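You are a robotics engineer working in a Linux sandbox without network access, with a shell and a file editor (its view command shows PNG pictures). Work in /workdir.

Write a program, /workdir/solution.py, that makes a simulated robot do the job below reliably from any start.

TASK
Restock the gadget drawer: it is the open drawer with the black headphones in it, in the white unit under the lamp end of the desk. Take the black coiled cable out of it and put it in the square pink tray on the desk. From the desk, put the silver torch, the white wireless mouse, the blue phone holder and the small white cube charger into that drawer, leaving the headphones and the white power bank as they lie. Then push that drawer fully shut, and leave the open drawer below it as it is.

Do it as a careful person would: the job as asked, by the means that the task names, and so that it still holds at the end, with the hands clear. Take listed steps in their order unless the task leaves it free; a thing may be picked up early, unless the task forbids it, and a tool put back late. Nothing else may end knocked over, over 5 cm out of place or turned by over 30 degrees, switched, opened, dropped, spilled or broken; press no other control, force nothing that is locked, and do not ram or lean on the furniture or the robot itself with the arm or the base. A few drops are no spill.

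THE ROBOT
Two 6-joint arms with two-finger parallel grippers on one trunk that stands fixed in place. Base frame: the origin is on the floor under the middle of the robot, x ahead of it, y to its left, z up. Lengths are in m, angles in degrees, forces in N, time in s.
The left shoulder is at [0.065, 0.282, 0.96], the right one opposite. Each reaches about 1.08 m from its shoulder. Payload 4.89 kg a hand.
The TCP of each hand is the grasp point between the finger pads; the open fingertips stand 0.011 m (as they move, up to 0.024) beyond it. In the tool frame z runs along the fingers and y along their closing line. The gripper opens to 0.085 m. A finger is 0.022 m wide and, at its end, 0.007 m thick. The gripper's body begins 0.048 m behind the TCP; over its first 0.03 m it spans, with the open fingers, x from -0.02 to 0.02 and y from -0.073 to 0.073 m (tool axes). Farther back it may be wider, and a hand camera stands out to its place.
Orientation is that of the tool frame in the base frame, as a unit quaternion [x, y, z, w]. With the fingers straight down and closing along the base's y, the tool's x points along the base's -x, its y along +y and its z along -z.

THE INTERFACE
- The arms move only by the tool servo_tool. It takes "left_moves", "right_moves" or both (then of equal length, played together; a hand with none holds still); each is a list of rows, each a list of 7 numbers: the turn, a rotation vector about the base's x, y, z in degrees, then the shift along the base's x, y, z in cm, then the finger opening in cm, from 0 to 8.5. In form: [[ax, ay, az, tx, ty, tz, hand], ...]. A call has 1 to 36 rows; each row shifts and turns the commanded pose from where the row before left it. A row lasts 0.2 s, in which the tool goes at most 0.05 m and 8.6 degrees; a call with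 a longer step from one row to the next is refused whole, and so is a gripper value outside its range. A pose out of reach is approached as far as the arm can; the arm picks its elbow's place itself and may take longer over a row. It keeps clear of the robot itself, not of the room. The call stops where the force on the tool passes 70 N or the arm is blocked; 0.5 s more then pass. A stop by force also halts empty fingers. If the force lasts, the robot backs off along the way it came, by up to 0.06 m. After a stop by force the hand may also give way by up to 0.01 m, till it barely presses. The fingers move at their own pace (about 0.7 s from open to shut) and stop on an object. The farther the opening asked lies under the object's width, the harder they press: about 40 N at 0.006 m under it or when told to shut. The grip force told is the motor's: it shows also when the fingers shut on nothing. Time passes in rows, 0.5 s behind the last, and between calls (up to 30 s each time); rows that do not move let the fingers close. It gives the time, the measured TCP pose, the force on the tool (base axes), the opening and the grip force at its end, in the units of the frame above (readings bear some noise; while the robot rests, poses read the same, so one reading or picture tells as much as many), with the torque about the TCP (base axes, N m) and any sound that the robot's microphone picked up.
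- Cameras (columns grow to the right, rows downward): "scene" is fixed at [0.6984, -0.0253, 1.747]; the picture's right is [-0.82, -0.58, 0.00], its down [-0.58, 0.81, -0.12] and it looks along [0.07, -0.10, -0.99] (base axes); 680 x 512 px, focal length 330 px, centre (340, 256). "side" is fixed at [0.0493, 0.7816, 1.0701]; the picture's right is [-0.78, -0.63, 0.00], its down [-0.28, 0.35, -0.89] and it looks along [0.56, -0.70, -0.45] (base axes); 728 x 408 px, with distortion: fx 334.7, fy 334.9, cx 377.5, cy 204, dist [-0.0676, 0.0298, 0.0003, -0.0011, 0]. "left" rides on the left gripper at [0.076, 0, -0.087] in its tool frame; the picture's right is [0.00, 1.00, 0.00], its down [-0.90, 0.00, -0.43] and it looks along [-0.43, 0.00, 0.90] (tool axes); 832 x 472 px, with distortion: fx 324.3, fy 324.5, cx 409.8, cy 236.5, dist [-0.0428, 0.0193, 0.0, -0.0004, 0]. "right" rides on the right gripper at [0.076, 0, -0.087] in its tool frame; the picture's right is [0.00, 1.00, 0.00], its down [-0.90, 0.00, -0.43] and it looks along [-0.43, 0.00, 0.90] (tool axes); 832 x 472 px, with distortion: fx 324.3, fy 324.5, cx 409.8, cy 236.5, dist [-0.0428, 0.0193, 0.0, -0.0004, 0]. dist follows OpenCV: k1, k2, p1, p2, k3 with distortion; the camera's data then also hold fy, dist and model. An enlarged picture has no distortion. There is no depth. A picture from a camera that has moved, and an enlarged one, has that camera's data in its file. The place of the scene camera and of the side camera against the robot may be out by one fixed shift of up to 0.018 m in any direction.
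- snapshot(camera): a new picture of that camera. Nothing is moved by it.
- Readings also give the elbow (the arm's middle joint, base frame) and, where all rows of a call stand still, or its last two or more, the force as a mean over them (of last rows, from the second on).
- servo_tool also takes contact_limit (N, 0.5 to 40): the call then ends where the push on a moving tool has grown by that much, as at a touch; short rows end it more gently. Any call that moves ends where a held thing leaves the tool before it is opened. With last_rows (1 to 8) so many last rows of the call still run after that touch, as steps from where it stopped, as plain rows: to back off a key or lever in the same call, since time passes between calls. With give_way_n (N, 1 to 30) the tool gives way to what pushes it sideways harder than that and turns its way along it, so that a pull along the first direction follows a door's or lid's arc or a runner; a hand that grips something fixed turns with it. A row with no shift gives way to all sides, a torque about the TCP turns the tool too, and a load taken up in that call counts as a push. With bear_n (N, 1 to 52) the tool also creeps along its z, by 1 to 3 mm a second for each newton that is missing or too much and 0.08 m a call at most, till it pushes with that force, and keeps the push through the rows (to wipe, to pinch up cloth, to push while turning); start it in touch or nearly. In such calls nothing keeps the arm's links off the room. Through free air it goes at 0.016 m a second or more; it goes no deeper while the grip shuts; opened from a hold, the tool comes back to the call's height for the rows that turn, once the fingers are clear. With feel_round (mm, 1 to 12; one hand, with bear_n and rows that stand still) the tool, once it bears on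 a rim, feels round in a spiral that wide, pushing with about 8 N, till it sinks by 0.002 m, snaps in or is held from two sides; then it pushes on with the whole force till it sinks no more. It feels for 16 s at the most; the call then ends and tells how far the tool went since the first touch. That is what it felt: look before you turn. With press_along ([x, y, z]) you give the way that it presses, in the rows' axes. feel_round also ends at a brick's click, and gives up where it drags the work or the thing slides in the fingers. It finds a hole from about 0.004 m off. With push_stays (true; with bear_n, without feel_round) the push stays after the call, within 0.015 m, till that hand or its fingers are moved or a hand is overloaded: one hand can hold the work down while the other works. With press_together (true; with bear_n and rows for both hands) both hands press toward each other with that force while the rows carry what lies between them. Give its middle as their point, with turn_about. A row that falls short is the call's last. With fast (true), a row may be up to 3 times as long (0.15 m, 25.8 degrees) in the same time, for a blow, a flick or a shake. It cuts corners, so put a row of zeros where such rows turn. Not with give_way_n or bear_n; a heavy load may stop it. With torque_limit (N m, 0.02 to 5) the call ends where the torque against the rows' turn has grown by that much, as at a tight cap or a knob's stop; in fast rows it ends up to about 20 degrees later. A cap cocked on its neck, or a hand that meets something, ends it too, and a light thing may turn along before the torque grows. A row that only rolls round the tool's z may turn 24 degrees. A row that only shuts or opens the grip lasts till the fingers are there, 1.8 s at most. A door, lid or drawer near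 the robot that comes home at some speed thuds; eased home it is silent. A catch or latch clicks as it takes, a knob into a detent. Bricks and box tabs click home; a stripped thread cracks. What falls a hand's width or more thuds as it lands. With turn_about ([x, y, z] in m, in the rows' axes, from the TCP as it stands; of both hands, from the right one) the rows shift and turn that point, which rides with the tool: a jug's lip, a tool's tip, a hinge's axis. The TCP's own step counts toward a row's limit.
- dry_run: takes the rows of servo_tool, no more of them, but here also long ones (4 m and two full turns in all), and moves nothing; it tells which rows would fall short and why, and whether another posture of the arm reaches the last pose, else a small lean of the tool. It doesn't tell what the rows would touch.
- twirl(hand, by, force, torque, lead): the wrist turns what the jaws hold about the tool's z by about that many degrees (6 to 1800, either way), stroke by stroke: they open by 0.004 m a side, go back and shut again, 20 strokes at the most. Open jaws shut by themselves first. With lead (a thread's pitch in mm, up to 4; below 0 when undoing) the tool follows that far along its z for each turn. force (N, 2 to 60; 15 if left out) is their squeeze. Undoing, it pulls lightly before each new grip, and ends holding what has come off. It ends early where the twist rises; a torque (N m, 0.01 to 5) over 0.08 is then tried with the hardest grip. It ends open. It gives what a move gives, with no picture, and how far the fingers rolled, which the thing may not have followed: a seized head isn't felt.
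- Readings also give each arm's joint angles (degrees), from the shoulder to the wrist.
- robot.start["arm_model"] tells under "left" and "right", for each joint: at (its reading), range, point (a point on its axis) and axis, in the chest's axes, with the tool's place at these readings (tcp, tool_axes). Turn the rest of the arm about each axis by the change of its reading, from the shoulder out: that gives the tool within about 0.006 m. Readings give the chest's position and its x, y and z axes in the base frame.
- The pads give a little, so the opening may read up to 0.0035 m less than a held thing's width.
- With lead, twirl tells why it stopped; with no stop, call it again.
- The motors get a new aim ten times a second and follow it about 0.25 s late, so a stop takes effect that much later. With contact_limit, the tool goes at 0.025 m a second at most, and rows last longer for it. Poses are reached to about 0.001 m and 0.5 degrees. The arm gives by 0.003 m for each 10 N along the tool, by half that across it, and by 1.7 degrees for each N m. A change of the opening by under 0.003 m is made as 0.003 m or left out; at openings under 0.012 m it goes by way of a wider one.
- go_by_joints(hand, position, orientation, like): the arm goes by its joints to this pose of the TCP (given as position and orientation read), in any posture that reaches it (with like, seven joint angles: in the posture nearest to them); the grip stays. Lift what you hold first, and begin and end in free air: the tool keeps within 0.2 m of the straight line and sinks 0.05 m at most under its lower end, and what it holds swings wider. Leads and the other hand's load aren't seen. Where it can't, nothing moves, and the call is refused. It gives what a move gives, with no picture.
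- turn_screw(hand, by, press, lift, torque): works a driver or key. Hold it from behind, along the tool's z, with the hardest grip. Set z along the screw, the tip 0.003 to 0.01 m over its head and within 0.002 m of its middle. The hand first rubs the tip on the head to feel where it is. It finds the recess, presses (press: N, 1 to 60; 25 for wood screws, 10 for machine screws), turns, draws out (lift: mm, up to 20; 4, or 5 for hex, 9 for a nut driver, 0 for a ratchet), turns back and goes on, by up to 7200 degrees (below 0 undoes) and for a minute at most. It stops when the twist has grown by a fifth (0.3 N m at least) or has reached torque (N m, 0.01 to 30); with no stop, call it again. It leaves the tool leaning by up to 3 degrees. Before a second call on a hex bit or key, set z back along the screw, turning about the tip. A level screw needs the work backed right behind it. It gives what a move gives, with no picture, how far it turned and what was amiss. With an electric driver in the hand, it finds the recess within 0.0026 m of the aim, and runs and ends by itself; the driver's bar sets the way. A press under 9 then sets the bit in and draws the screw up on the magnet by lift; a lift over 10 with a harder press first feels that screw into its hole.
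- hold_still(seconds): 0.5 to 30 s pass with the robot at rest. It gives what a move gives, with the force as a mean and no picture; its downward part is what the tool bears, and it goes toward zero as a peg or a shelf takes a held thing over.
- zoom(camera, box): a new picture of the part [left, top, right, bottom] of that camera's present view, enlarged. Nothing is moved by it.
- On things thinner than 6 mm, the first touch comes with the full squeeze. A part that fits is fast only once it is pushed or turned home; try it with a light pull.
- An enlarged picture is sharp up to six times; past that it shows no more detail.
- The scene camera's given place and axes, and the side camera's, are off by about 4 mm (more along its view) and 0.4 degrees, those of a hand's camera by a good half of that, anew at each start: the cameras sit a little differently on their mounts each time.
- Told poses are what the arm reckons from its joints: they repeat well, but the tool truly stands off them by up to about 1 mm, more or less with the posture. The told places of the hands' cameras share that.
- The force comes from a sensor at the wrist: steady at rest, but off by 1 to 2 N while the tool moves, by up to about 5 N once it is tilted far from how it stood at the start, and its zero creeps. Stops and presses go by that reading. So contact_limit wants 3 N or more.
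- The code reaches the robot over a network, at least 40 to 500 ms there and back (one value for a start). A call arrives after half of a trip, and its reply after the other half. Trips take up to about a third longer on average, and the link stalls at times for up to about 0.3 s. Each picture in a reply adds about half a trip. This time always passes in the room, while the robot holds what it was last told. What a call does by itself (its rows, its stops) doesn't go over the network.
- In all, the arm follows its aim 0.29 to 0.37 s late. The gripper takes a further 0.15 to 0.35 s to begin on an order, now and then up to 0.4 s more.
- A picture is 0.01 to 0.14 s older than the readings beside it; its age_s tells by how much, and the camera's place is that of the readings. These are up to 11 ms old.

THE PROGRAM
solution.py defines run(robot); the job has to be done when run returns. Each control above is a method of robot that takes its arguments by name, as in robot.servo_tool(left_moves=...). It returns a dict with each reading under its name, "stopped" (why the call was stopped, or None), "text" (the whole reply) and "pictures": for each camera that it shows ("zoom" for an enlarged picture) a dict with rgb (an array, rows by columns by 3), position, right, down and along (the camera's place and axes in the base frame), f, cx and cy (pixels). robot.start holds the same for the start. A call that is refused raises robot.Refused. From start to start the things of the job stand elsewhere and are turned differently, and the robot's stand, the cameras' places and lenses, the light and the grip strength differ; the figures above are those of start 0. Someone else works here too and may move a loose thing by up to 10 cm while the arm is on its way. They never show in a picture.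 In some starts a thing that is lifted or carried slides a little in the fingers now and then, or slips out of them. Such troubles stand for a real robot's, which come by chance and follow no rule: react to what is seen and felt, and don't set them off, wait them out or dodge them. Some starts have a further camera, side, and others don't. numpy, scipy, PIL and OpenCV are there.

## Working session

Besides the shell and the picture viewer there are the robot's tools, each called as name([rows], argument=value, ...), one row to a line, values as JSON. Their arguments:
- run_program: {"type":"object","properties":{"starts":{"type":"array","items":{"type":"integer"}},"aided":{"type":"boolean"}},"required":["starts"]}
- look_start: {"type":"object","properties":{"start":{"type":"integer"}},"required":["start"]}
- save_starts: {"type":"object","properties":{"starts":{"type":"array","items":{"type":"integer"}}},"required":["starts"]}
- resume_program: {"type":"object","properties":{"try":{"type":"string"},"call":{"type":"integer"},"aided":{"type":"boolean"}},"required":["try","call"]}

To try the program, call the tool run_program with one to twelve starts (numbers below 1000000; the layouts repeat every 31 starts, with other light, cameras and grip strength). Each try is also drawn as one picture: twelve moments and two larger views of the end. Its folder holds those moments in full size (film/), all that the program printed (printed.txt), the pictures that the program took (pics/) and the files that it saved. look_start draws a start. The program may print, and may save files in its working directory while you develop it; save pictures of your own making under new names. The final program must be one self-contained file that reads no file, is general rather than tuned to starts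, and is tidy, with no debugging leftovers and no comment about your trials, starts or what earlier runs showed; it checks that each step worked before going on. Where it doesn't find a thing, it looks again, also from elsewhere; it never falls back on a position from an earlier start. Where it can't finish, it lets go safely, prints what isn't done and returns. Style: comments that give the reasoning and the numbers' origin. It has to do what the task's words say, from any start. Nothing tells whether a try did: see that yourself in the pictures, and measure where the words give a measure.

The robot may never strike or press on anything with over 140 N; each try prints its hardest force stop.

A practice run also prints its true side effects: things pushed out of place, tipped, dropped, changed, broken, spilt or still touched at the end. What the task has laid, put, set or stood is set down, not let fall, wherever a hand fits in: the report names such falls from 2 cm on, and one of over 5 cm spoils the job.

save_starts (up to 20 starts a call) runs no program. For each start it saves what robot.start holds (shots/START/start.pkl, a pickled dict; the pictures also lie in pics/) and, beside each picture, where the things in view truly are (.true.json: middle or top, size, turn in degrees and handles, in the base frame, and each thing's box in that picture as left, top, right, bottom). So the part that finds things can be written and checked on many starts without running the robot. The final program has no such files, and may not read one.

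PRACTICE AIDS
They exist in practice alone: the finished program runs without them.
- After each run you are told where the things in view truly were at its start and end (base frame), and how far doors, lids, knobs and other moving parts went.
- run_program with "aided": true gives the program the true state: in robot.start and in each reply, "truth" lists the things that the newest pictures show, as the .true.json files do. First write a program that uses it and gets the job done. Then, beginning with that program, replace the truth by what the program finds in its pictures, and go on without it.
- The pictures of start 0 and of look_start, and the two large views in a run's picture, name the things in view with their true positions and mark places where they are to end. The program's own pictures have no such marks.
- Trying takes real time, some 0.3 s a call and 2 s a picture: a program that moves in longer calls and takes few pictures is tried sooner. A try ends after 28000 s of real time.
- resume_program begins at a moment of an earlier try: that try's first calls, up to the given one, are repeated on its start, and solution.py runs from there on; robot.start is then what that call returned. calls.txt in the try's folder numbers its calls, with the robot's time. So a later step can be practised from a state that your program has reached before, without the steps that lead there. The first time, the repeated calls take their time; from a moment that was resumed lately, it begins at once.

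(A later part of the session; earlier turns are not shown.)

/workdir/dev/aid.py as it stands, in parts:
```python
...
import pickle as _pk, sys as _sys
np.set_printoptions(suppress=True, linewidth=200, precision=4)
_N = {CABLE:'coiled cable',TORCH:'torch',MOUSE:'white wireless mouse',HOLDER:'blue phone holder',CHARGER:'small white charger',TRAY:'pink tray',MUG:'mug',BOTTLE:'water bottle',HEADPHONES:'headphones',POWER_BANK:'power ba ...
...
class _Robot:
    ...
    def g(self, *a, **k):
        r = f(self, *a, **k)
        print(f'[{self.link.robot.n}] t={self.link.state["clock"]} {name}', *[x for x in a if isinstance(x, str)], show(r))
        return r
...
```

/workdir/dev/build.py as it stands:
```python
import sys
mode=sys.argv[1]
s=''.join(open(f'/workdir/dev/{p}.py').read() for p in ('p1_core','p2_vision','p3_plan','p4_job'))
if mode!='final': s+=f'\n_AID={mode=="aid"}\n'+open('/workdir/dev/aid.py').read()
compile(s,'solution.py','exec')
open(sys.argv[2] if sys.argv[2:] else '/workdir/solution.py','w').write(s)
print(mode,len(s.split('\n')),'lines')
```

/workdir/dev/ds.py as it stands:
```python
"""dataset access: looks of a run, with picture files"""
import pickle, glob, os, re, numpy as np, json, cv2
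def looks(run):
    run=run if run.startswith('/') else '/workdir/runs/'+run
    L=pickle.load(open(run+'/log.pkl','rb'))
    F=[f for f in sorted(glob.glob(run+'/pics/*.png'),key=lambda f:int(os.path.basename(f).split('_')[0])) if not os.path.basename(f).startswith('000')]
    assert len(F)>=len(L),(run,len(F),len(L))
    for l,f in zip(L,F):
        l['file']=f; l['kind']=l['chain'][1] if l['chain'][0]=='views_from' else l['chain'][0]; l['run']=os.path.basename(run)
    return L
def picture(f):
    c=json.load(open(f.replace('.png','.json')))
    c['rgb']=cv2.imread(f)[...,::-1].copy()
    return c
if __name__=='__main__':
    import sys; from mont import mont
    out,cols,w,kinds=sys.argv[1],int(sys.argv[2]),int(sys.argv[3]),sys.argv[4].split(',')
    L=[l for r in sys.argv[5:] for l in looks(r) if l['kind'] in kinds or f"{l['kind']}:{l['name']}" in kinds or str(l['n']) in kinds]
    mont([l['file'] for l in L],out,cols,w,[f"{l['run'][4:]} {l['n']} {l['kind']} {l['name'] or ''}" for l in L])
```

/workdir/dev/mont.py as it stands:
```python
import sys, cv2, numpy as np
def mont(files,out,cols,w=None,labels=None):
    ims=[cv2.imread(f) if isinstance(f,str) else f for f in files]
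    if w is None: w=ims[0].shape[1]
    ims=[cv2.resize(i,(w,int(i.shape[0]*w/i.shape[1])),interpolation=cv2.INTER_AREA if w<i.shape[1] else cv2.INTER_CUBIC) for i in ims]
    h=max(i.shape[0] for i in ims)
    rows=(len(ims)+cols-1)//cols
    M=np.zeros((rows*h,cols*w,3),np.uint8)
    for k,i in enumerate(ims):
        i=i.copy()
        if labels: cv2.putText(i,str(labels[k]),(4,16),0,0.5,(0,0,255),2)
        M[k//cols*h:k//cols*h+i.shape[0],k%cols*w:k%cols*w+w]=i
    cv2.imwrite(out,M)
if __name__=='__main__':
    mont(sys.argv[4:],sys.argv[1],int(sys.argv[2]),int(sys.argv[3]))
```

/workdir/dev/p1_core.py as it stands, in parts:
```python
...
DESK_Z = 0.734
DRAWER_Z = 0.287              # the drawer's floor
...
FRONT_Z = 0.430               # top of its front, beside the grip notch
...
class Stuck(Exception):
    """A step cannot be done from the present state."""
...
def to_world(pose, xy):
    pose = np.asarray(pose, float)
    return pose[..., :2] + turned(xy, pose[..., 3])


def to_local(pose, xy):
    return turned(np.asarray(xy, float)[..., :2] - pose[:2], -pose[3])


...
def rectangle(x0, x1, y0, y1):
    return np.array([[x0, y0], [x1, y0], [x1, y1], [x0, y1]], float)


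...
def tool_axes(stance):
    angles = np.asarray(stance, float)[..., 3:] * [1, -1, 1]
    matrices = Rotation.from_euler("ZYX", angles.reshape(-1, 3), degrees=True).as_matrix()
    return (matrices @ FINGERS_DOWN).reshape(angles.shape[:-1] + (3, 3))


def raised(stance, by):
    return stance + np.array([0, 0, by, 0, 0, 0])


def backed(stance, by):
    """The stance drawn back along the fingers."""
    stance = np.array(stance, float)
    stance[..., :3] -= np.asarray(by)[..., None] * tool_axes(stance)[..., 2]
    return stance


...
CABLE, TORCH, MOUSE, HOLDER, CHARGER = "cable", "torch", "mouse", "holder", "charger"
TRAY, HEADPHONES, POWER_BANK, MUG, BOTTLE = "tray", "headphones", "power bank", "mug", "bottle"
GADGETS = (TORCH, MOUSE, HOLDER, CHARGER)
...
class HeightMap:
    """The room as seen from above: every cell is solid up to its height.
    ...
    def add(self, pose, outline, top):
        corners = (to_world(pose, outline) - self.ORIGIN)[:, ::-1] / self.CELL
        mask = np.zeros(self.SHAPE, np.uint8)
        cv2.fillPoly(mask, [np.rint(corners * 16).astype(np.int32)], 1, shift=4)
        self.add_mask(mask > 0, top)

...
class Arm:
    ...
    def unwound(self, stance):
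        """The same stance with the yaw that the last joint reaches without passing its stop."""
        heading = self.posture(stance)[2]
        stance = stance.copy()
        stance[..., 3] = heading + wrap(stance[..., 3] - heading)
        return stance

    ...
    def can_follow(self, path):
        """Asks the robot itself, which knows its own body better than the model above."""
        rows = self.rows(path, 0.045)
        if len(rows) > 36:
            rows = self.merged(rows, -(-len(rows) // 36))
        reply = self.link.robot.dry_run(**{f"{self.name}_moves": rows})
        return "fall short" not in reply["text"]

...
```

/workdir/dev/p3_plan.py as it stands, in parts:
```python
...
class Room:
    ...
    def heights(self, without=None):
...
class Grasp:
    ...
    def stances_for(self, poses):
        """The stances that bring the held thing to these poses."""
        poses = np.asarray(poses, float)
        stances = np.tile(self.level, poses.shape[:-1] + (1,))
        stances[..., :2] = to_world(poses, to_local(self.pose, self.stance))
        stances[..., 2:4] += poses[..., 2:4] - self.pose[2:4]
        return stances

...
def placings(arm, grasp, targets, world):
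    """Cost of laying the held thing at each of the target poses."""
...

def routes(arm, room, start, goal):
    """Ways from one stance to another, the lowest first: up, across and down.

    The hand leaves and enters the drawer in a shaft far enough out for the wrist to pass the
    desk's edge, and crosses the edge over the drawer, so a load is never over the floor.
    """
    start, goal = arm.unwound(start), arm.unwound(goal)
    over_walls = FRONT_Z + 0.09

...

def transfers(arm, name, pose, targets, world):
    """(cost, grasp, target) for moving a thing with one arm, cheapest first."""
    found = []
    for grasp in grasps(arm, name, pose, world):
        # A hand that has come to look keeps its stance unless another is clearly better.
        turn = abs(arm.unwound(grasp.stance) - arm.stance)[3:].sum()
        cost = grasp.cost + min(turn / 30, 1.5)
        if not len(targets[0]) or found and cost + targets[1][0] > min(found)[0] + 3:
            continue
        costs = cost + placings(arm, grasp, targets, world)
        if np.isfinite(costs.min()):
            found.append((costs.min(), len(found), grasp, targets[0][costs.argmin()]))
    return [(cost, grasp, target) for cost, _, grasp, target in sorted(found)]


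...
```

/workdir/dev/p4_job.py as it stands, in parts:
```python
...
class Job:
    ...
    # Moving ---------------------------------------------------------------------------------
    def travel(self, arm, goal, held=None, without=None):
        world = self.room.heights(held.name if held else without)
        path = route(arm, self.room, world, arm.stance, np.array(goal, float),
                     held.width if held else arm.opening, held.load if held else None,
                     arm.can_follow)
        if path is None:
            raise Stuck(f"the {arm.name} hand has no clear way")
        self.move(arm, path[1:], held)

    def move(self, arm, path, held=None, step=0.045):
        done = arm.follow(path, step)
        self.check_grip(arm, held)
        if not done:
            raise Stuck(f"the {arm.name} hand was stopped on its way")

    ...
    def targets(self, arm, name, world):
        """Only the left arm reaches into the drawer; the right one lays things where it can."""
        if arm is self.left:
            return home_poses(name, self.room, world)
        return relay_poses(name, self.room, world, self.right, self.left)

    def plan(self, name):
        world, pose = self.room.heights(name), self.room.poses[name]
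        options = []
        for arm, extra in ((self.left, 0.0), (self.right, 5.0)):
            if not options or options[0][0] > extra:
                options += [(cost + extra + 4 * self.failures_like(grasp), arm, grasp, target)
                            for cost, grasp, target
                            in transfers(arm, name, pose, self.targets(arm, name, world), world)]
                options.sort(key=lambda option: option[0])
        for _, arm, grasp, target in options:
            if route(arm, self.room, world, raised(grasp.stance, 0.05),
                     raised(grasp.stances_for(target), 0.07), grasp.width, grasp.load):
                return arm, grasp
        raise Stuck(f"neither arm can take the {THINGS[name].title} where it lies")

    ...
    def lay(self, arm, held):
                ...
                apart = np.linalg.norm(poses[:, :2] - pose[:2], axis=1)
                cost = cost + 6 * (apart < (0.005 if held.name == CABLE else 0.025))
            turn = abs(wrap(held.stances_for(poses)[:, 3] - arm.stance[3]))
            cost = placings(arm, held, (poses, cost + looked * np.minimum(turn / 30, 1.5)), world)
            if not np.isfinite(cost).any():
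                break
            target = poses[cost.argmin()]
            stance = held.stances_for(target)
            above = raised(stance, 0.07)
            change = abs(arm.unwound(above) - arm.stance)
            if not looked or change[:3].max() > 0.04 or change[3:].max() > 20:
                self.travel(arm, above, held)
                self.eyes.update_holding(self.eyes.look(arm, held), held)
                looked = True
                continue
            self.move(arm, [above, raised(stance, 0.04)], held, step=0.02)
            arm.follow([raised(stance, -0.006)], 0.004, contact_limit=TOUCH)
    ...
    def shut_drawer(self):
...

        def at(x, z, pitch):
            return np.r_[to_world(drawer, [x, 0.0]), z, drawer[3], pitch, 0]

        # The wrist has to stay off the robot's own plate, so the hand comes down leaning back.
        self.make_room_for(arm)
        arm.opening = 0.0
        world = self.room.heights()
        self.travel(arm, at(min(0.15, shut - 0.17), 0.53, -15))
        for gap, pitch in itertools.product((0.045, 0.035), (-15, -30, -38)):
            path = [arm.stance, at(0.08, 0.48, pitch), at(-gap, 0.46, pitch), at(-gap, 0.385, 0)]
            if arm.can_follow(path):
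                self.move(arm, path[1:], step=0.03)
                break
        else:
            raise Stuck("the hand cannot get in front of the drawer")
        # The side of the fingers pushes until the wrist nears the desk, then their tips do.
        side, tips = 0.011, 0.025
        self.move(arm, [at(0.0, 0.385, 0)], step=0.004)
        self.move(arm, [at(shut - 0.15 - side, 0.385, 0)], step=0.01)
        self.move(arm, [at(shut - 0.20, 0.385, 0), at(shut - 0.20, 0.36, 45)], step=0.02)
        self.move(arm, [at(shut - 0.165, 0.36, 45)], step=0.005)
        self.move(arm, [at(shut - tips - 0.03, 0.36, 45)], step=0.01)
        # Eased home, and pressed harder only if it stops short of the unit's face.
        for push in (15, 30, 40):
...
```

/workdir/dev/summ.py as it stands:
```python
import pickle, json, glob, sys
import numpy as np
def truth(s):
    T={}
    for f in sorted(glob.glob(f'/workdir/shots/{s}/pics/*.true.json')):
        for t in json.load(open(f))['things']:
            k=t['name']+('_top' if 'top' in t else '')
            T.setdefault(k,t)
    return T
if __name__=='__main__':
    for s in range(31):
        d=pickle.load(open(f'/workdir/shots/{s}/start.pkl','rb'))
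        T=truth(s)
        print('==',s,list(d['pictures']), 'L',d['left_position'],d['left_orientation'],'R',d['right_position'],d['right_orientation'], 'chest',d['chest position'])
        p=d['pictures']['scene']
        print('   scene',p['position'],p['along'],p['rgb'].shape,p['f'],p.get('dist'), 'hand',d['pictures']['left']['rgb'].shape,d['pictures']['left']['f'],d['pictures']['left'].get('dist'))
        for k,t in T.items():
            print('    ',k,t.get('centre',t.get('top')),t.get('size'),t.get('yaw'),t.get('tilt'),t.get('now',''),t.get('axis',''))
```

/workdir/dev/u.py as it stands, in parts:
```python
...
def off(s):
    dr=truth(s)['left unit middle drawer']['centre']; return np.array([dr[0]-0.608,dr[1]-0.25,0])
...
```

View /workdir/v/a.png

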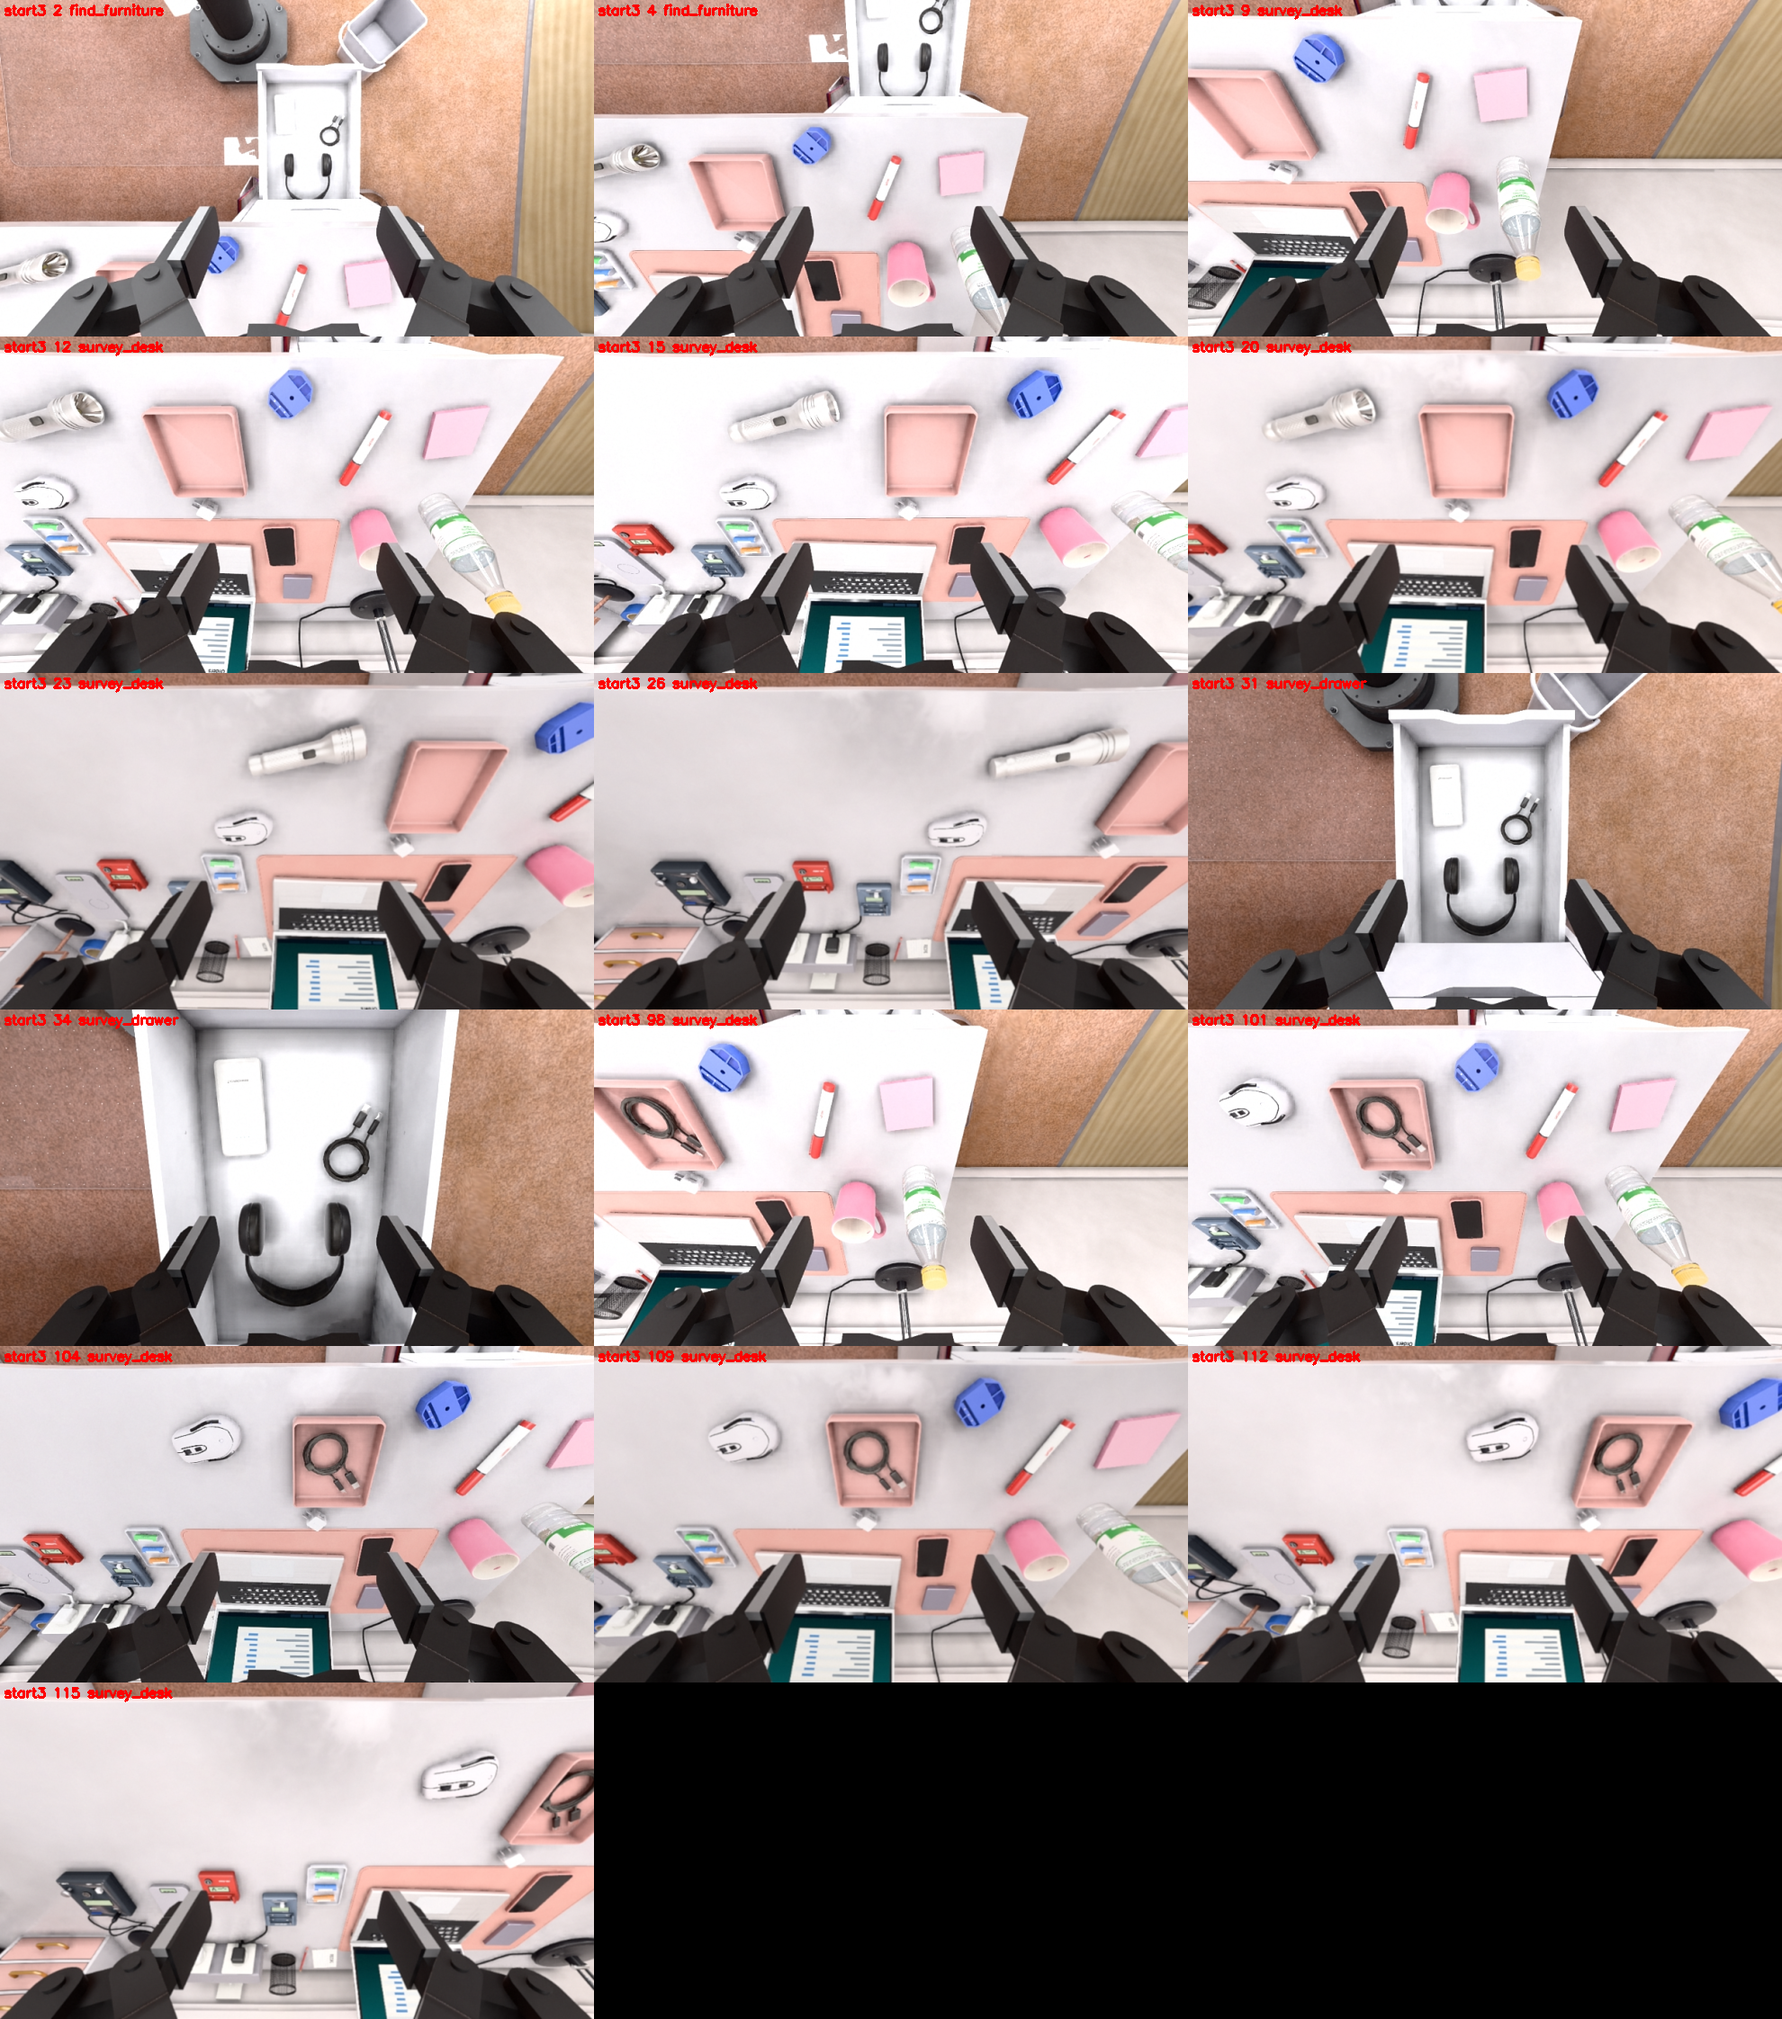

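```bash
cd /workdir/dev; python3 - <<'E'
from ds import *
L={l['n']:l for l in looks('010_start3')}
for a,b in [(9,98),(12,101),(15,104),(20,109),(23,112),(26,115)]:
    A,B=picture(L[a]['file']),picture(L[b]['file'])
    print(a,b,A['position'],B['position'],A['age_s'],B['age_s'])
    for nm,(r,c) in dict(desk=(60,420),desk2=(200,420),tr=(30,800),finger=(440,200),bl=(300,20),br=(350,800)).items():
        print('    ',nm,A['rgb'][r-5:r+5,c-5:c+5].mean((0,1)).round(),B['rgb'][r-5:r+5,c-5:c+5].mean((0,1)).round(),end=';')
    print('\n   mean',A['rgb'].mean().round(1),B['rgb'].mean().round(1),'sharp',[round(float(np.percentile(abs(cv2.Laplacian(cv2.GaussianBlur(x['rgb'][...,1],(0,0),0.7),cv2.CV_32F)),99.5)),1) for x in (A,B)])
E
python3 ds.py ../v/a.png 4 500 look_again,approach,lay,release 010_start3
```

```text
9 98 [0.6444, 0.3506, 1.0834] [0.6438, 0.3501, 1.083] 0.127 0.109
     desk [254. 250. 255.] [254. 255. 255.];     desk2 [236. 229. 233.] [246. 238. 243.];     tr [200. 171. 132.] [208. 178. 137.];     finger [58. 52. 52.] [61. 55. 55.];     bl [250. 236. 237.] [252. 242. 241.];     br [243. 233. 231.] [251. 241. 238.];
   mean 184.1 188.0 sharp [63.0, 65.0]
12 101 [0.6446, 0.1298, 1.0831] [0.6444, 0.131, 1.0828] 0.1 0.125
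     desk [107. 121. 220.] [110. 125. 222.];     desk2 [244. 238. 242.] [240. 233. 237.];     tr [236. 183. 157.] [232. 180. 154.];     finger [54. 48. 48.] [53. 47. 46.];     bl [160. 173. 194.] [159. 171. 190.];     br [237. 227. 224.] [234. 224. 221.];
   mean 192.4 189.6 sharp [62.0, 62.0]
15 104 [0.644, -0.0794, 1.0831] [0.6451, -0.0788, 1.0838] 0.128 0.107
     desk [255. 255. 255.] [246. 241. 246.];     desk2 [244. 186. 181.] [208. 156. 152.];     tr [254. 255. 254.] [246. 242. 246.];     finger [52. 46. 46.] [45. 39. 39.];     bl [245. 239. 248.] [216. 210. 219.];     br [249. 239. 238.] [221. 211. 210.];
   mean 199.2 178.2 sharp [66.0, 62.0]
20 109 [0.6441, -0.0001, 1.083] [0.6454, -0.0001, 1.0849] 0.117 0.108
     desk [255. 253. 254.] [241. 233. 235.];     desk2 [255. 202. 196.] [198. 158. 153.];     tr [234. 224. 225.] [210. 203. 205.];     finger [43. 37. 36.] [39. 33. 32.];     bl [189.  71.  61.] [165.  54.  45.];     br [233. 221. 215.] [203. 191. 186.];
   mean 189.8 174.1 sharp [41.0, 38.0]
23 112 [0.6442, -0.2487, 1.0846] [0.6446, -0.2479, 1.0847] 0.13 0.107
     desk [214. 205. 208.] [229. 221. 223.];     desk2 [236. 228. 230.] [248. 239. 242.];     tr [220. 213. 220.] [233. 226. 233.];     finger [46. 40. 39.] [50. 43. 43.];     bl [105. 104. 103.] [82. 82. 88.];     br [222. 210. 206.] [234. 221. 217.];
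   mean 175.7 183.9 sharp [40.0, 43.0]
26 115 [0.6449, -0.4687, 1.0846] [0.6445, -0.4692, 1.0848] 0.116 0.124
     desk [211. 202. 204.] [221. 212. 213.];     desk2 [234. 225. 227.] [245. 235. 238.];     tr [233. 226. 227.] [244. 236. 238.];     finger [53. 47. 46.] [54. 49. 48.];     bl [200. 191. 191.] [208. 199. 199.];     br [214. 205. 206.] [222. 213. 214.];
   mean 179.1 186.5 sharp [39.0, 42.0]
```

View /workdir/v/a.png

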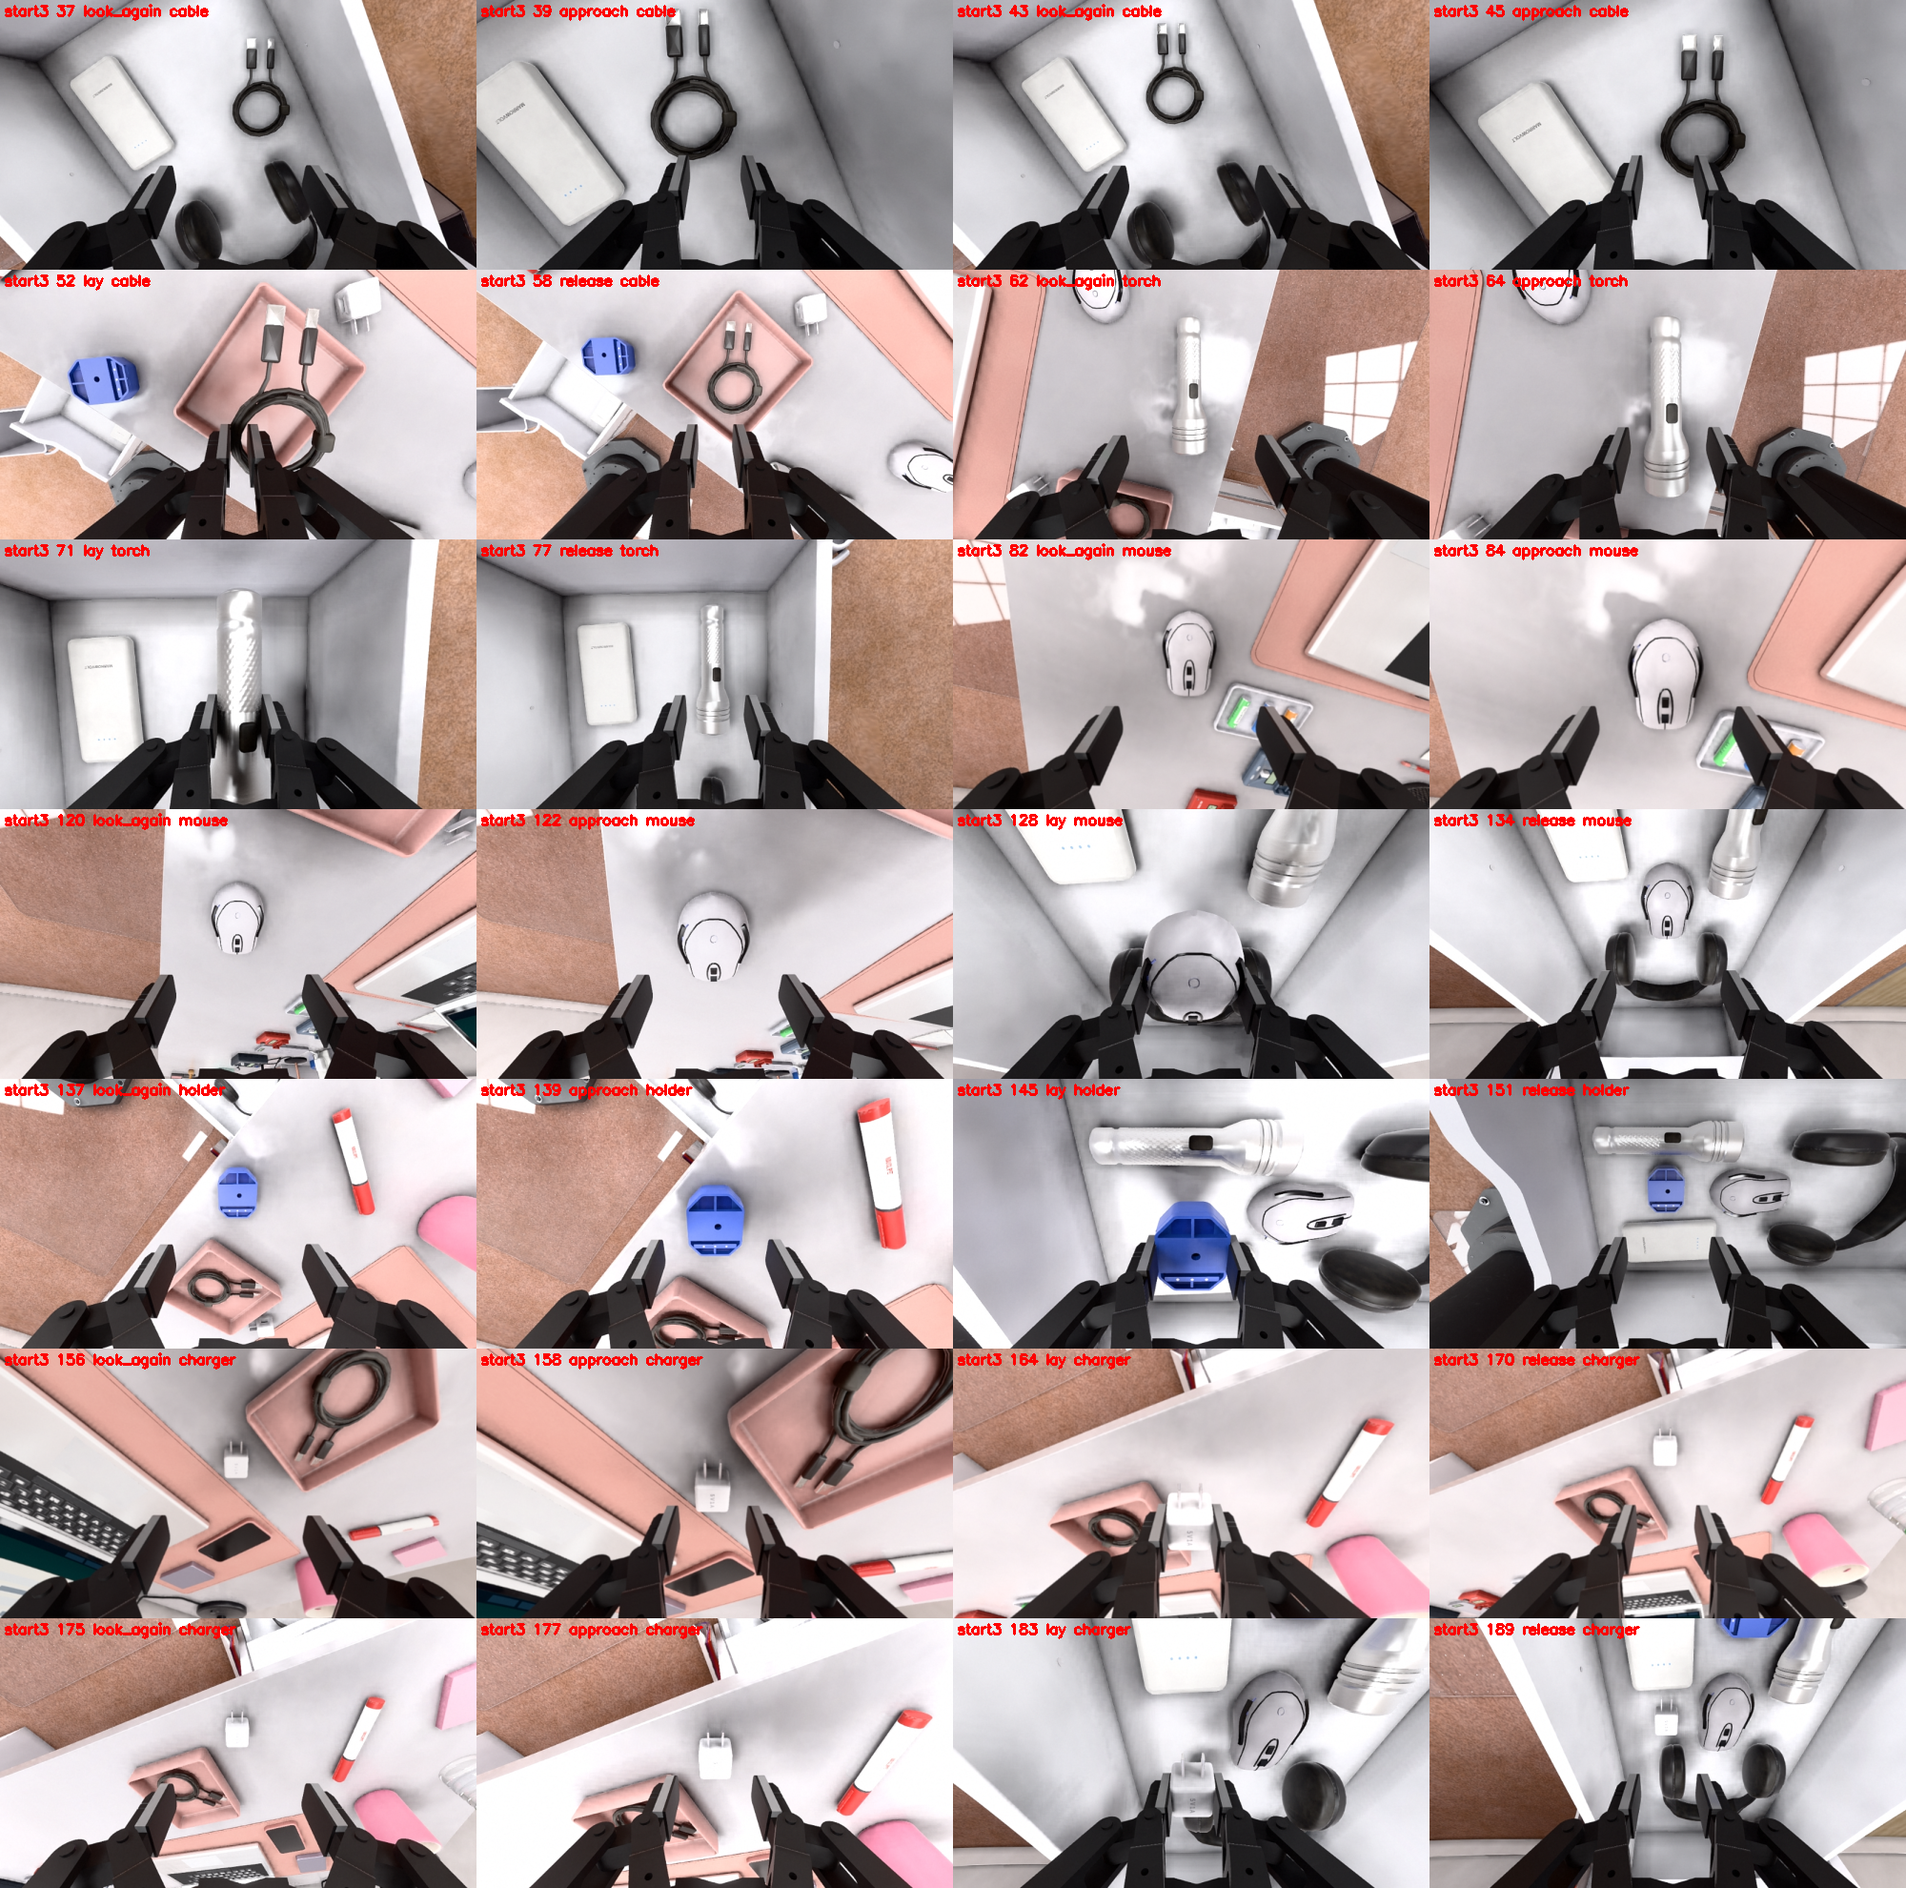

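```bash
cd /workdir; python3 - <<'E'
p='dev/p3_plan.py'; s=open(p).read()
a=s.index('def routes('); b=s.index('def transfers(')
s=s[:a]+'''def routes(arm, room, start, goal, levels):
    """Ways from one stance to another, the lowest first: up, across and down.

    The hand leaves and enters the drawer in a shaft far enough out for the wrist to pass the
    desk's edge, and crosses the edge over the drawer, so a load is never over the floor.
    """
    start, goal = arm.unwound(start), arm.unwound(goal)
    over_walls = FRONT_Z + 0.09

    def at(stance, z, xy=None):
        return np.r_[stance[:2] if xy is None else xy, z, stance[3:]]

    low = [stance[2] < DESK_Z for stance in (start, goal)]
    if all(low):
        yield [start, goal]
        yield [start, at(start, max(start[2], over_walls)), at(goal, max(goal[2], over_walls)), goal]
    for level, out in itertools.product(levels, (None, 0.21, 0.16, 0.12)[:1 + 3 * any(low)]):
        legs = []
        for stance, is_low in zip((start, goal), low):
            if is_low:
                shaft = stance[:2] if out is None else to_world(room.desk, [-out, 0.03])
                z = max(stance[2], over_walls)
                legs.append([stance, at(stance, z), at(stance, z, shaft), at(stance, level, shaft)])
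            else:
                rise = max(0.0, level - stance[2])
                legs.append([stance, backed(stance, rise / -tool_axes(stance)[2, 2])])
        a, b = legs[0][-1], legs[1][-1]
        middle = (a + b) / 2
        x, y = to_local(room.desk, middle)
        if any(low):
            y = np.clip(to_local(room.desk, b if low[0] else a)[1], -0.06, 0.06)
            x = 0.03
        # Upright, and if need be drawn back, a hand can turn where a leaning one lacks the reach.
        for upright, back in [(False, x), (True, x), (True, min(x, 0.06))]:
            via = np.r_[to_world(room.desk, [back, y]), middle[2:4], middle[4:] * (not upright)]
            yield legs[0] + [via] + legs[1][::-1]


def sampled(path, spacing):
    stances = [path[0]]
    for a, b in zip(path, path[1:]):
        count = 1 + int((np.linalg.norm(b[:3] - a[:3]) + np.abs(b - a)[3:].sum() / 400) / spacing)
        stances += list(np.linspace(a, b, count + 1)[1:])
    return np.array(stances[1:])


def is_clear(arm, world, path, opening, load=None):
    """Whether all of a path is in reach, with 15 mm round the hand once it is on its way."""
    stances = sampled(path, 0.015)
    cost, room = arm.room(world, stances, opening, load, headroom=0.015)
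    # Straight over its ends the way is as free as the ends are, and those are checked apart.
    at_ends = np.any([(np.linalg.norm(stances[:, :2] - end[:2], axis=1) < 0.02)
                      & (abs(stances[:, 3:] - end[3:]).sum(1) < 6) & (stances[:, 2] < end[2] + 0.15)
                      for end in (path[0], path[-1])], 0)
    return np.isfinite(cost).all() and (at_ends | (room > 0.015)).all()


def route(arm, room, world, start, goal, held=None, accept=lambda path: True):
    """The first clear way. A load is carried low, just over the things on the desk."""
    opening, load = (held.width, held.load) if held else (arm.opening, None)
    for path in routes(arm, room, start, goal, (0.815, 0.85, 0.92, 1.02)[held is None:]):
        if is_clear(arm, world, path, opening, load) and accept(path):
            return path
    return None


'''+s[b:]
open(p,'w').write(s)
p='dev/p4_job.py'; s=open(p).read()
s=s.replace('''    def travel(self, arm, goal, held=None, without=None):
        world = self.room.heights(held.name if held else without)
        path = route(arm, self.room, world, arm.stance, np.array(goal, float),
                     held.width if held else arm.opening, held.load if held else None,
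                     arm.can_follow)
''','''    def travel(self, arm, goal, held=None):
        path = route(arm, self.room, self.room.heights(), arm.stance, goal, held, arm.can_follow)
''')
s=s.replace("raised(grasp.stances_for(target), 0.07), grasp.width, grasp.load):","raised(grasp.stances_for(target), 0.055), grasp):")
s=s.replace("above = raised(stance, 0.07)","above = raised(stance, 0.055)")
s=s.replace('''        def at(x, z, pitch):
            return np.r_[to_world(drawer, [x, 0.0]), z, drawer[3], pitch, 0]
''','''        def at(x, z, pitch, y=0.0):
            return np.r_[to_world(drawer, [x, y]), z, drawer[3], pitch, 0]
''')
a=s.index("        for gap, pitch in itertools.product((0.045"); b=s.index("        else:\n            raise Stuck(\"the hand cannot get in front")
s=s[:a]+'''        for gap, y, pitch in itertools.product((0.05, 0.04, 0.03), (0, -0.07, -0.13), (-15, -30, -40)):
            path = [arm.stance, at(0.08, 0.49, pitch, y), at(-gap, 0.47, pitch, y),
                    at(-gap - 0.01, 0.425, pitch / 2, y), at(-gap - 0.01, 0.385, 0, y),
                    at(-gap, 0.385, 0)]
            if arm.room(world, sampled(path, 0.004), 0.0)[1].min() > 0.006 and arm.can_follow(path):
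                self.move(arm, path[1:], step=0.03)
                break
'''+s[b:]
open(p,'w').write(s)
p='dev/aid.py'; s=open(p).read()
s=s.replace("np.set_printoptions(","""_print = print; _trace_file = open('trace.txt', 'w')
def print(*a):
    _print(*a, file=_trace_file, flush=True)
    t = ' '.join(map(str, a))
    if not t.startswith(('[', ' ', 'drawer')): _print(t)
np.set_printoptions(""",1)
open(p,'w').write(s)
E
cat > dev/t_plan.py <<'E'
import sys,time; sys.path.insert(0,'/workdir/dev')
import pickle, numpy; numpy.set_printoptions(suppress=True,linewidth=200)
for f in ('p1_core','p2_vision','p3_plan','p4_job'): exec(open(f'/workdir/dev/{f}.py').read())
from u import truth, off
N={CABLE:'coiled cable',TORCH:'torch',MOUSE:'white wireless mouse',HOLDER:'blue phone holder',CHARGER:'small white charger',TRAY:'pink tray',MUG:'mug',BOTTLE:'water bottle'}
def make(s,o=None):
    class R: start=pickle.load(open(f'/workdir/shots/{s}/start.pkl','rb'))
    job=Job(R); room=job.room
    T=truth(s); o0=off(s); o=o0 if o is None else o; o4=np.r_[o,0]
    room.drawer=np.array([.34,.25,DRAWER_Z,0])+o4; room.desk=np.array([.74,.25,DESK_Z,0])+o4
    for k,n in N.items():
        t=T.get(n) or {'centre':np.array(truth(0)[n]['centre'])+o0,'yaw':-90}
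        room.poses[k]=np.array([*(t['centre']+o-o0)[:2],DRAWER_Z if k==CABLE else DESK_Z,t['yaw']+(90 if k==TRAY else 0)])
    room.poses[HEADPHONES]=np.array([.70,.25,DRAWER_Z,0])+o4; room.poses[POWER_BANK]=np.array([.47,.17,DRAWER_Z,3])+o4
    w=HeightMap()
    w.add(np.array([.87,.19,0,-20])+o4,rectangle(-.07,.07,-.012,.012),DESK_Z+.03)
    w.add(np.array([.84,.33,0,8])+o4,rectangle(-.04,.04,-.04,.04),DESK_Z+.03)
    w.add(np.array([1.085,-.45,0,0])+o4,rectangle(-.04,.04,-.06,.06),DESK_Z+.03)
    w.add(np.array([1.02,0,0,0])+o4,rectangle(0,.4,-.35,.2),DESK_Z+.004)
    room.clutter=w.height
    return job
def play(job,tag):
    room=job.room
    for name in (CABLE,)+GADGETS:
        for hop in range(3):
            try: arm,g=job.plan(name)
            except Stuck as e: print(tag,'FAIL',e,room.poses[name].round(3)); room.poses.pop(name); break
            p0=room.poses.pop(name); world=room.heights(); tg=job.targets(arm,name,world); c=placings(arm,g,tg,world); t=tg[0][c.argmin()]
            r=route(arm,room,world,raised(g.stance,.05),raised(g.stances_for(t),.055),g)
            print(tag,'%-8s%s cost %.1f grasp %.1f'%(name,arm.name[0],g.cost+c.min(),g.cost),g.stance[3:].round(),'open %.3f w %.3f'%(g.opening,g.width),'->',(t-np.r_[room.drawer[:2]-[.34,.25],0,0]).round(3),'NOROUTE' if r is None else 'top %.2f'%max(p[2] for p in r))
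            room.poses[name]=t
            if arm.name=='left': break
if __name__=='__main__':
  for s in (map(int,sys.argv[1:]) if sys.argv[1:] else range(31)): play(make(s),s)
E
time python3 dev/t_plan.py > v/plan.txt; grep -E "FAIL|NOROUTE" v/plan.txt; awk '$5>5' v/plan.txt; awk '{print $NF}' v/plan.txt | sort | uniq -c; grep -c " r cost\|r cost" v/plan.txt
```

```text
10 charger l cost 5.3 grasp 2.8 [53. 14. -7.] open 0.045 w 0.028 -> [  0.572   0.178   0.287 180.   ] top 0.82
19 charger l cost 5.5 grasp 4.3 [23. 21.  0.] open 0.039 w 0.028 -> [  0.572   0.178   0.287 180.   ] top 0.81
28 charger l cost 5.3 grasp 4.2 [ 61.  14. -14.] open 0.052 w 0.028 -> [  0.584   0.136   0.287 270.   ] top 0.82
30 charger r cost 5.3 grasp 5.8 [-59.   7.  14.] open 0.069 w 0.045 -> [  0.77    0.04    0.734 280.   ] top 0.82
    131 0.81
     76 0.82
52
real	0m56.882s
user	0m52.800s
sys	0m4.230s
```

```bash
cd /workdir; python3 dev/build.py aid
```

```text
aid 1094 lines
```

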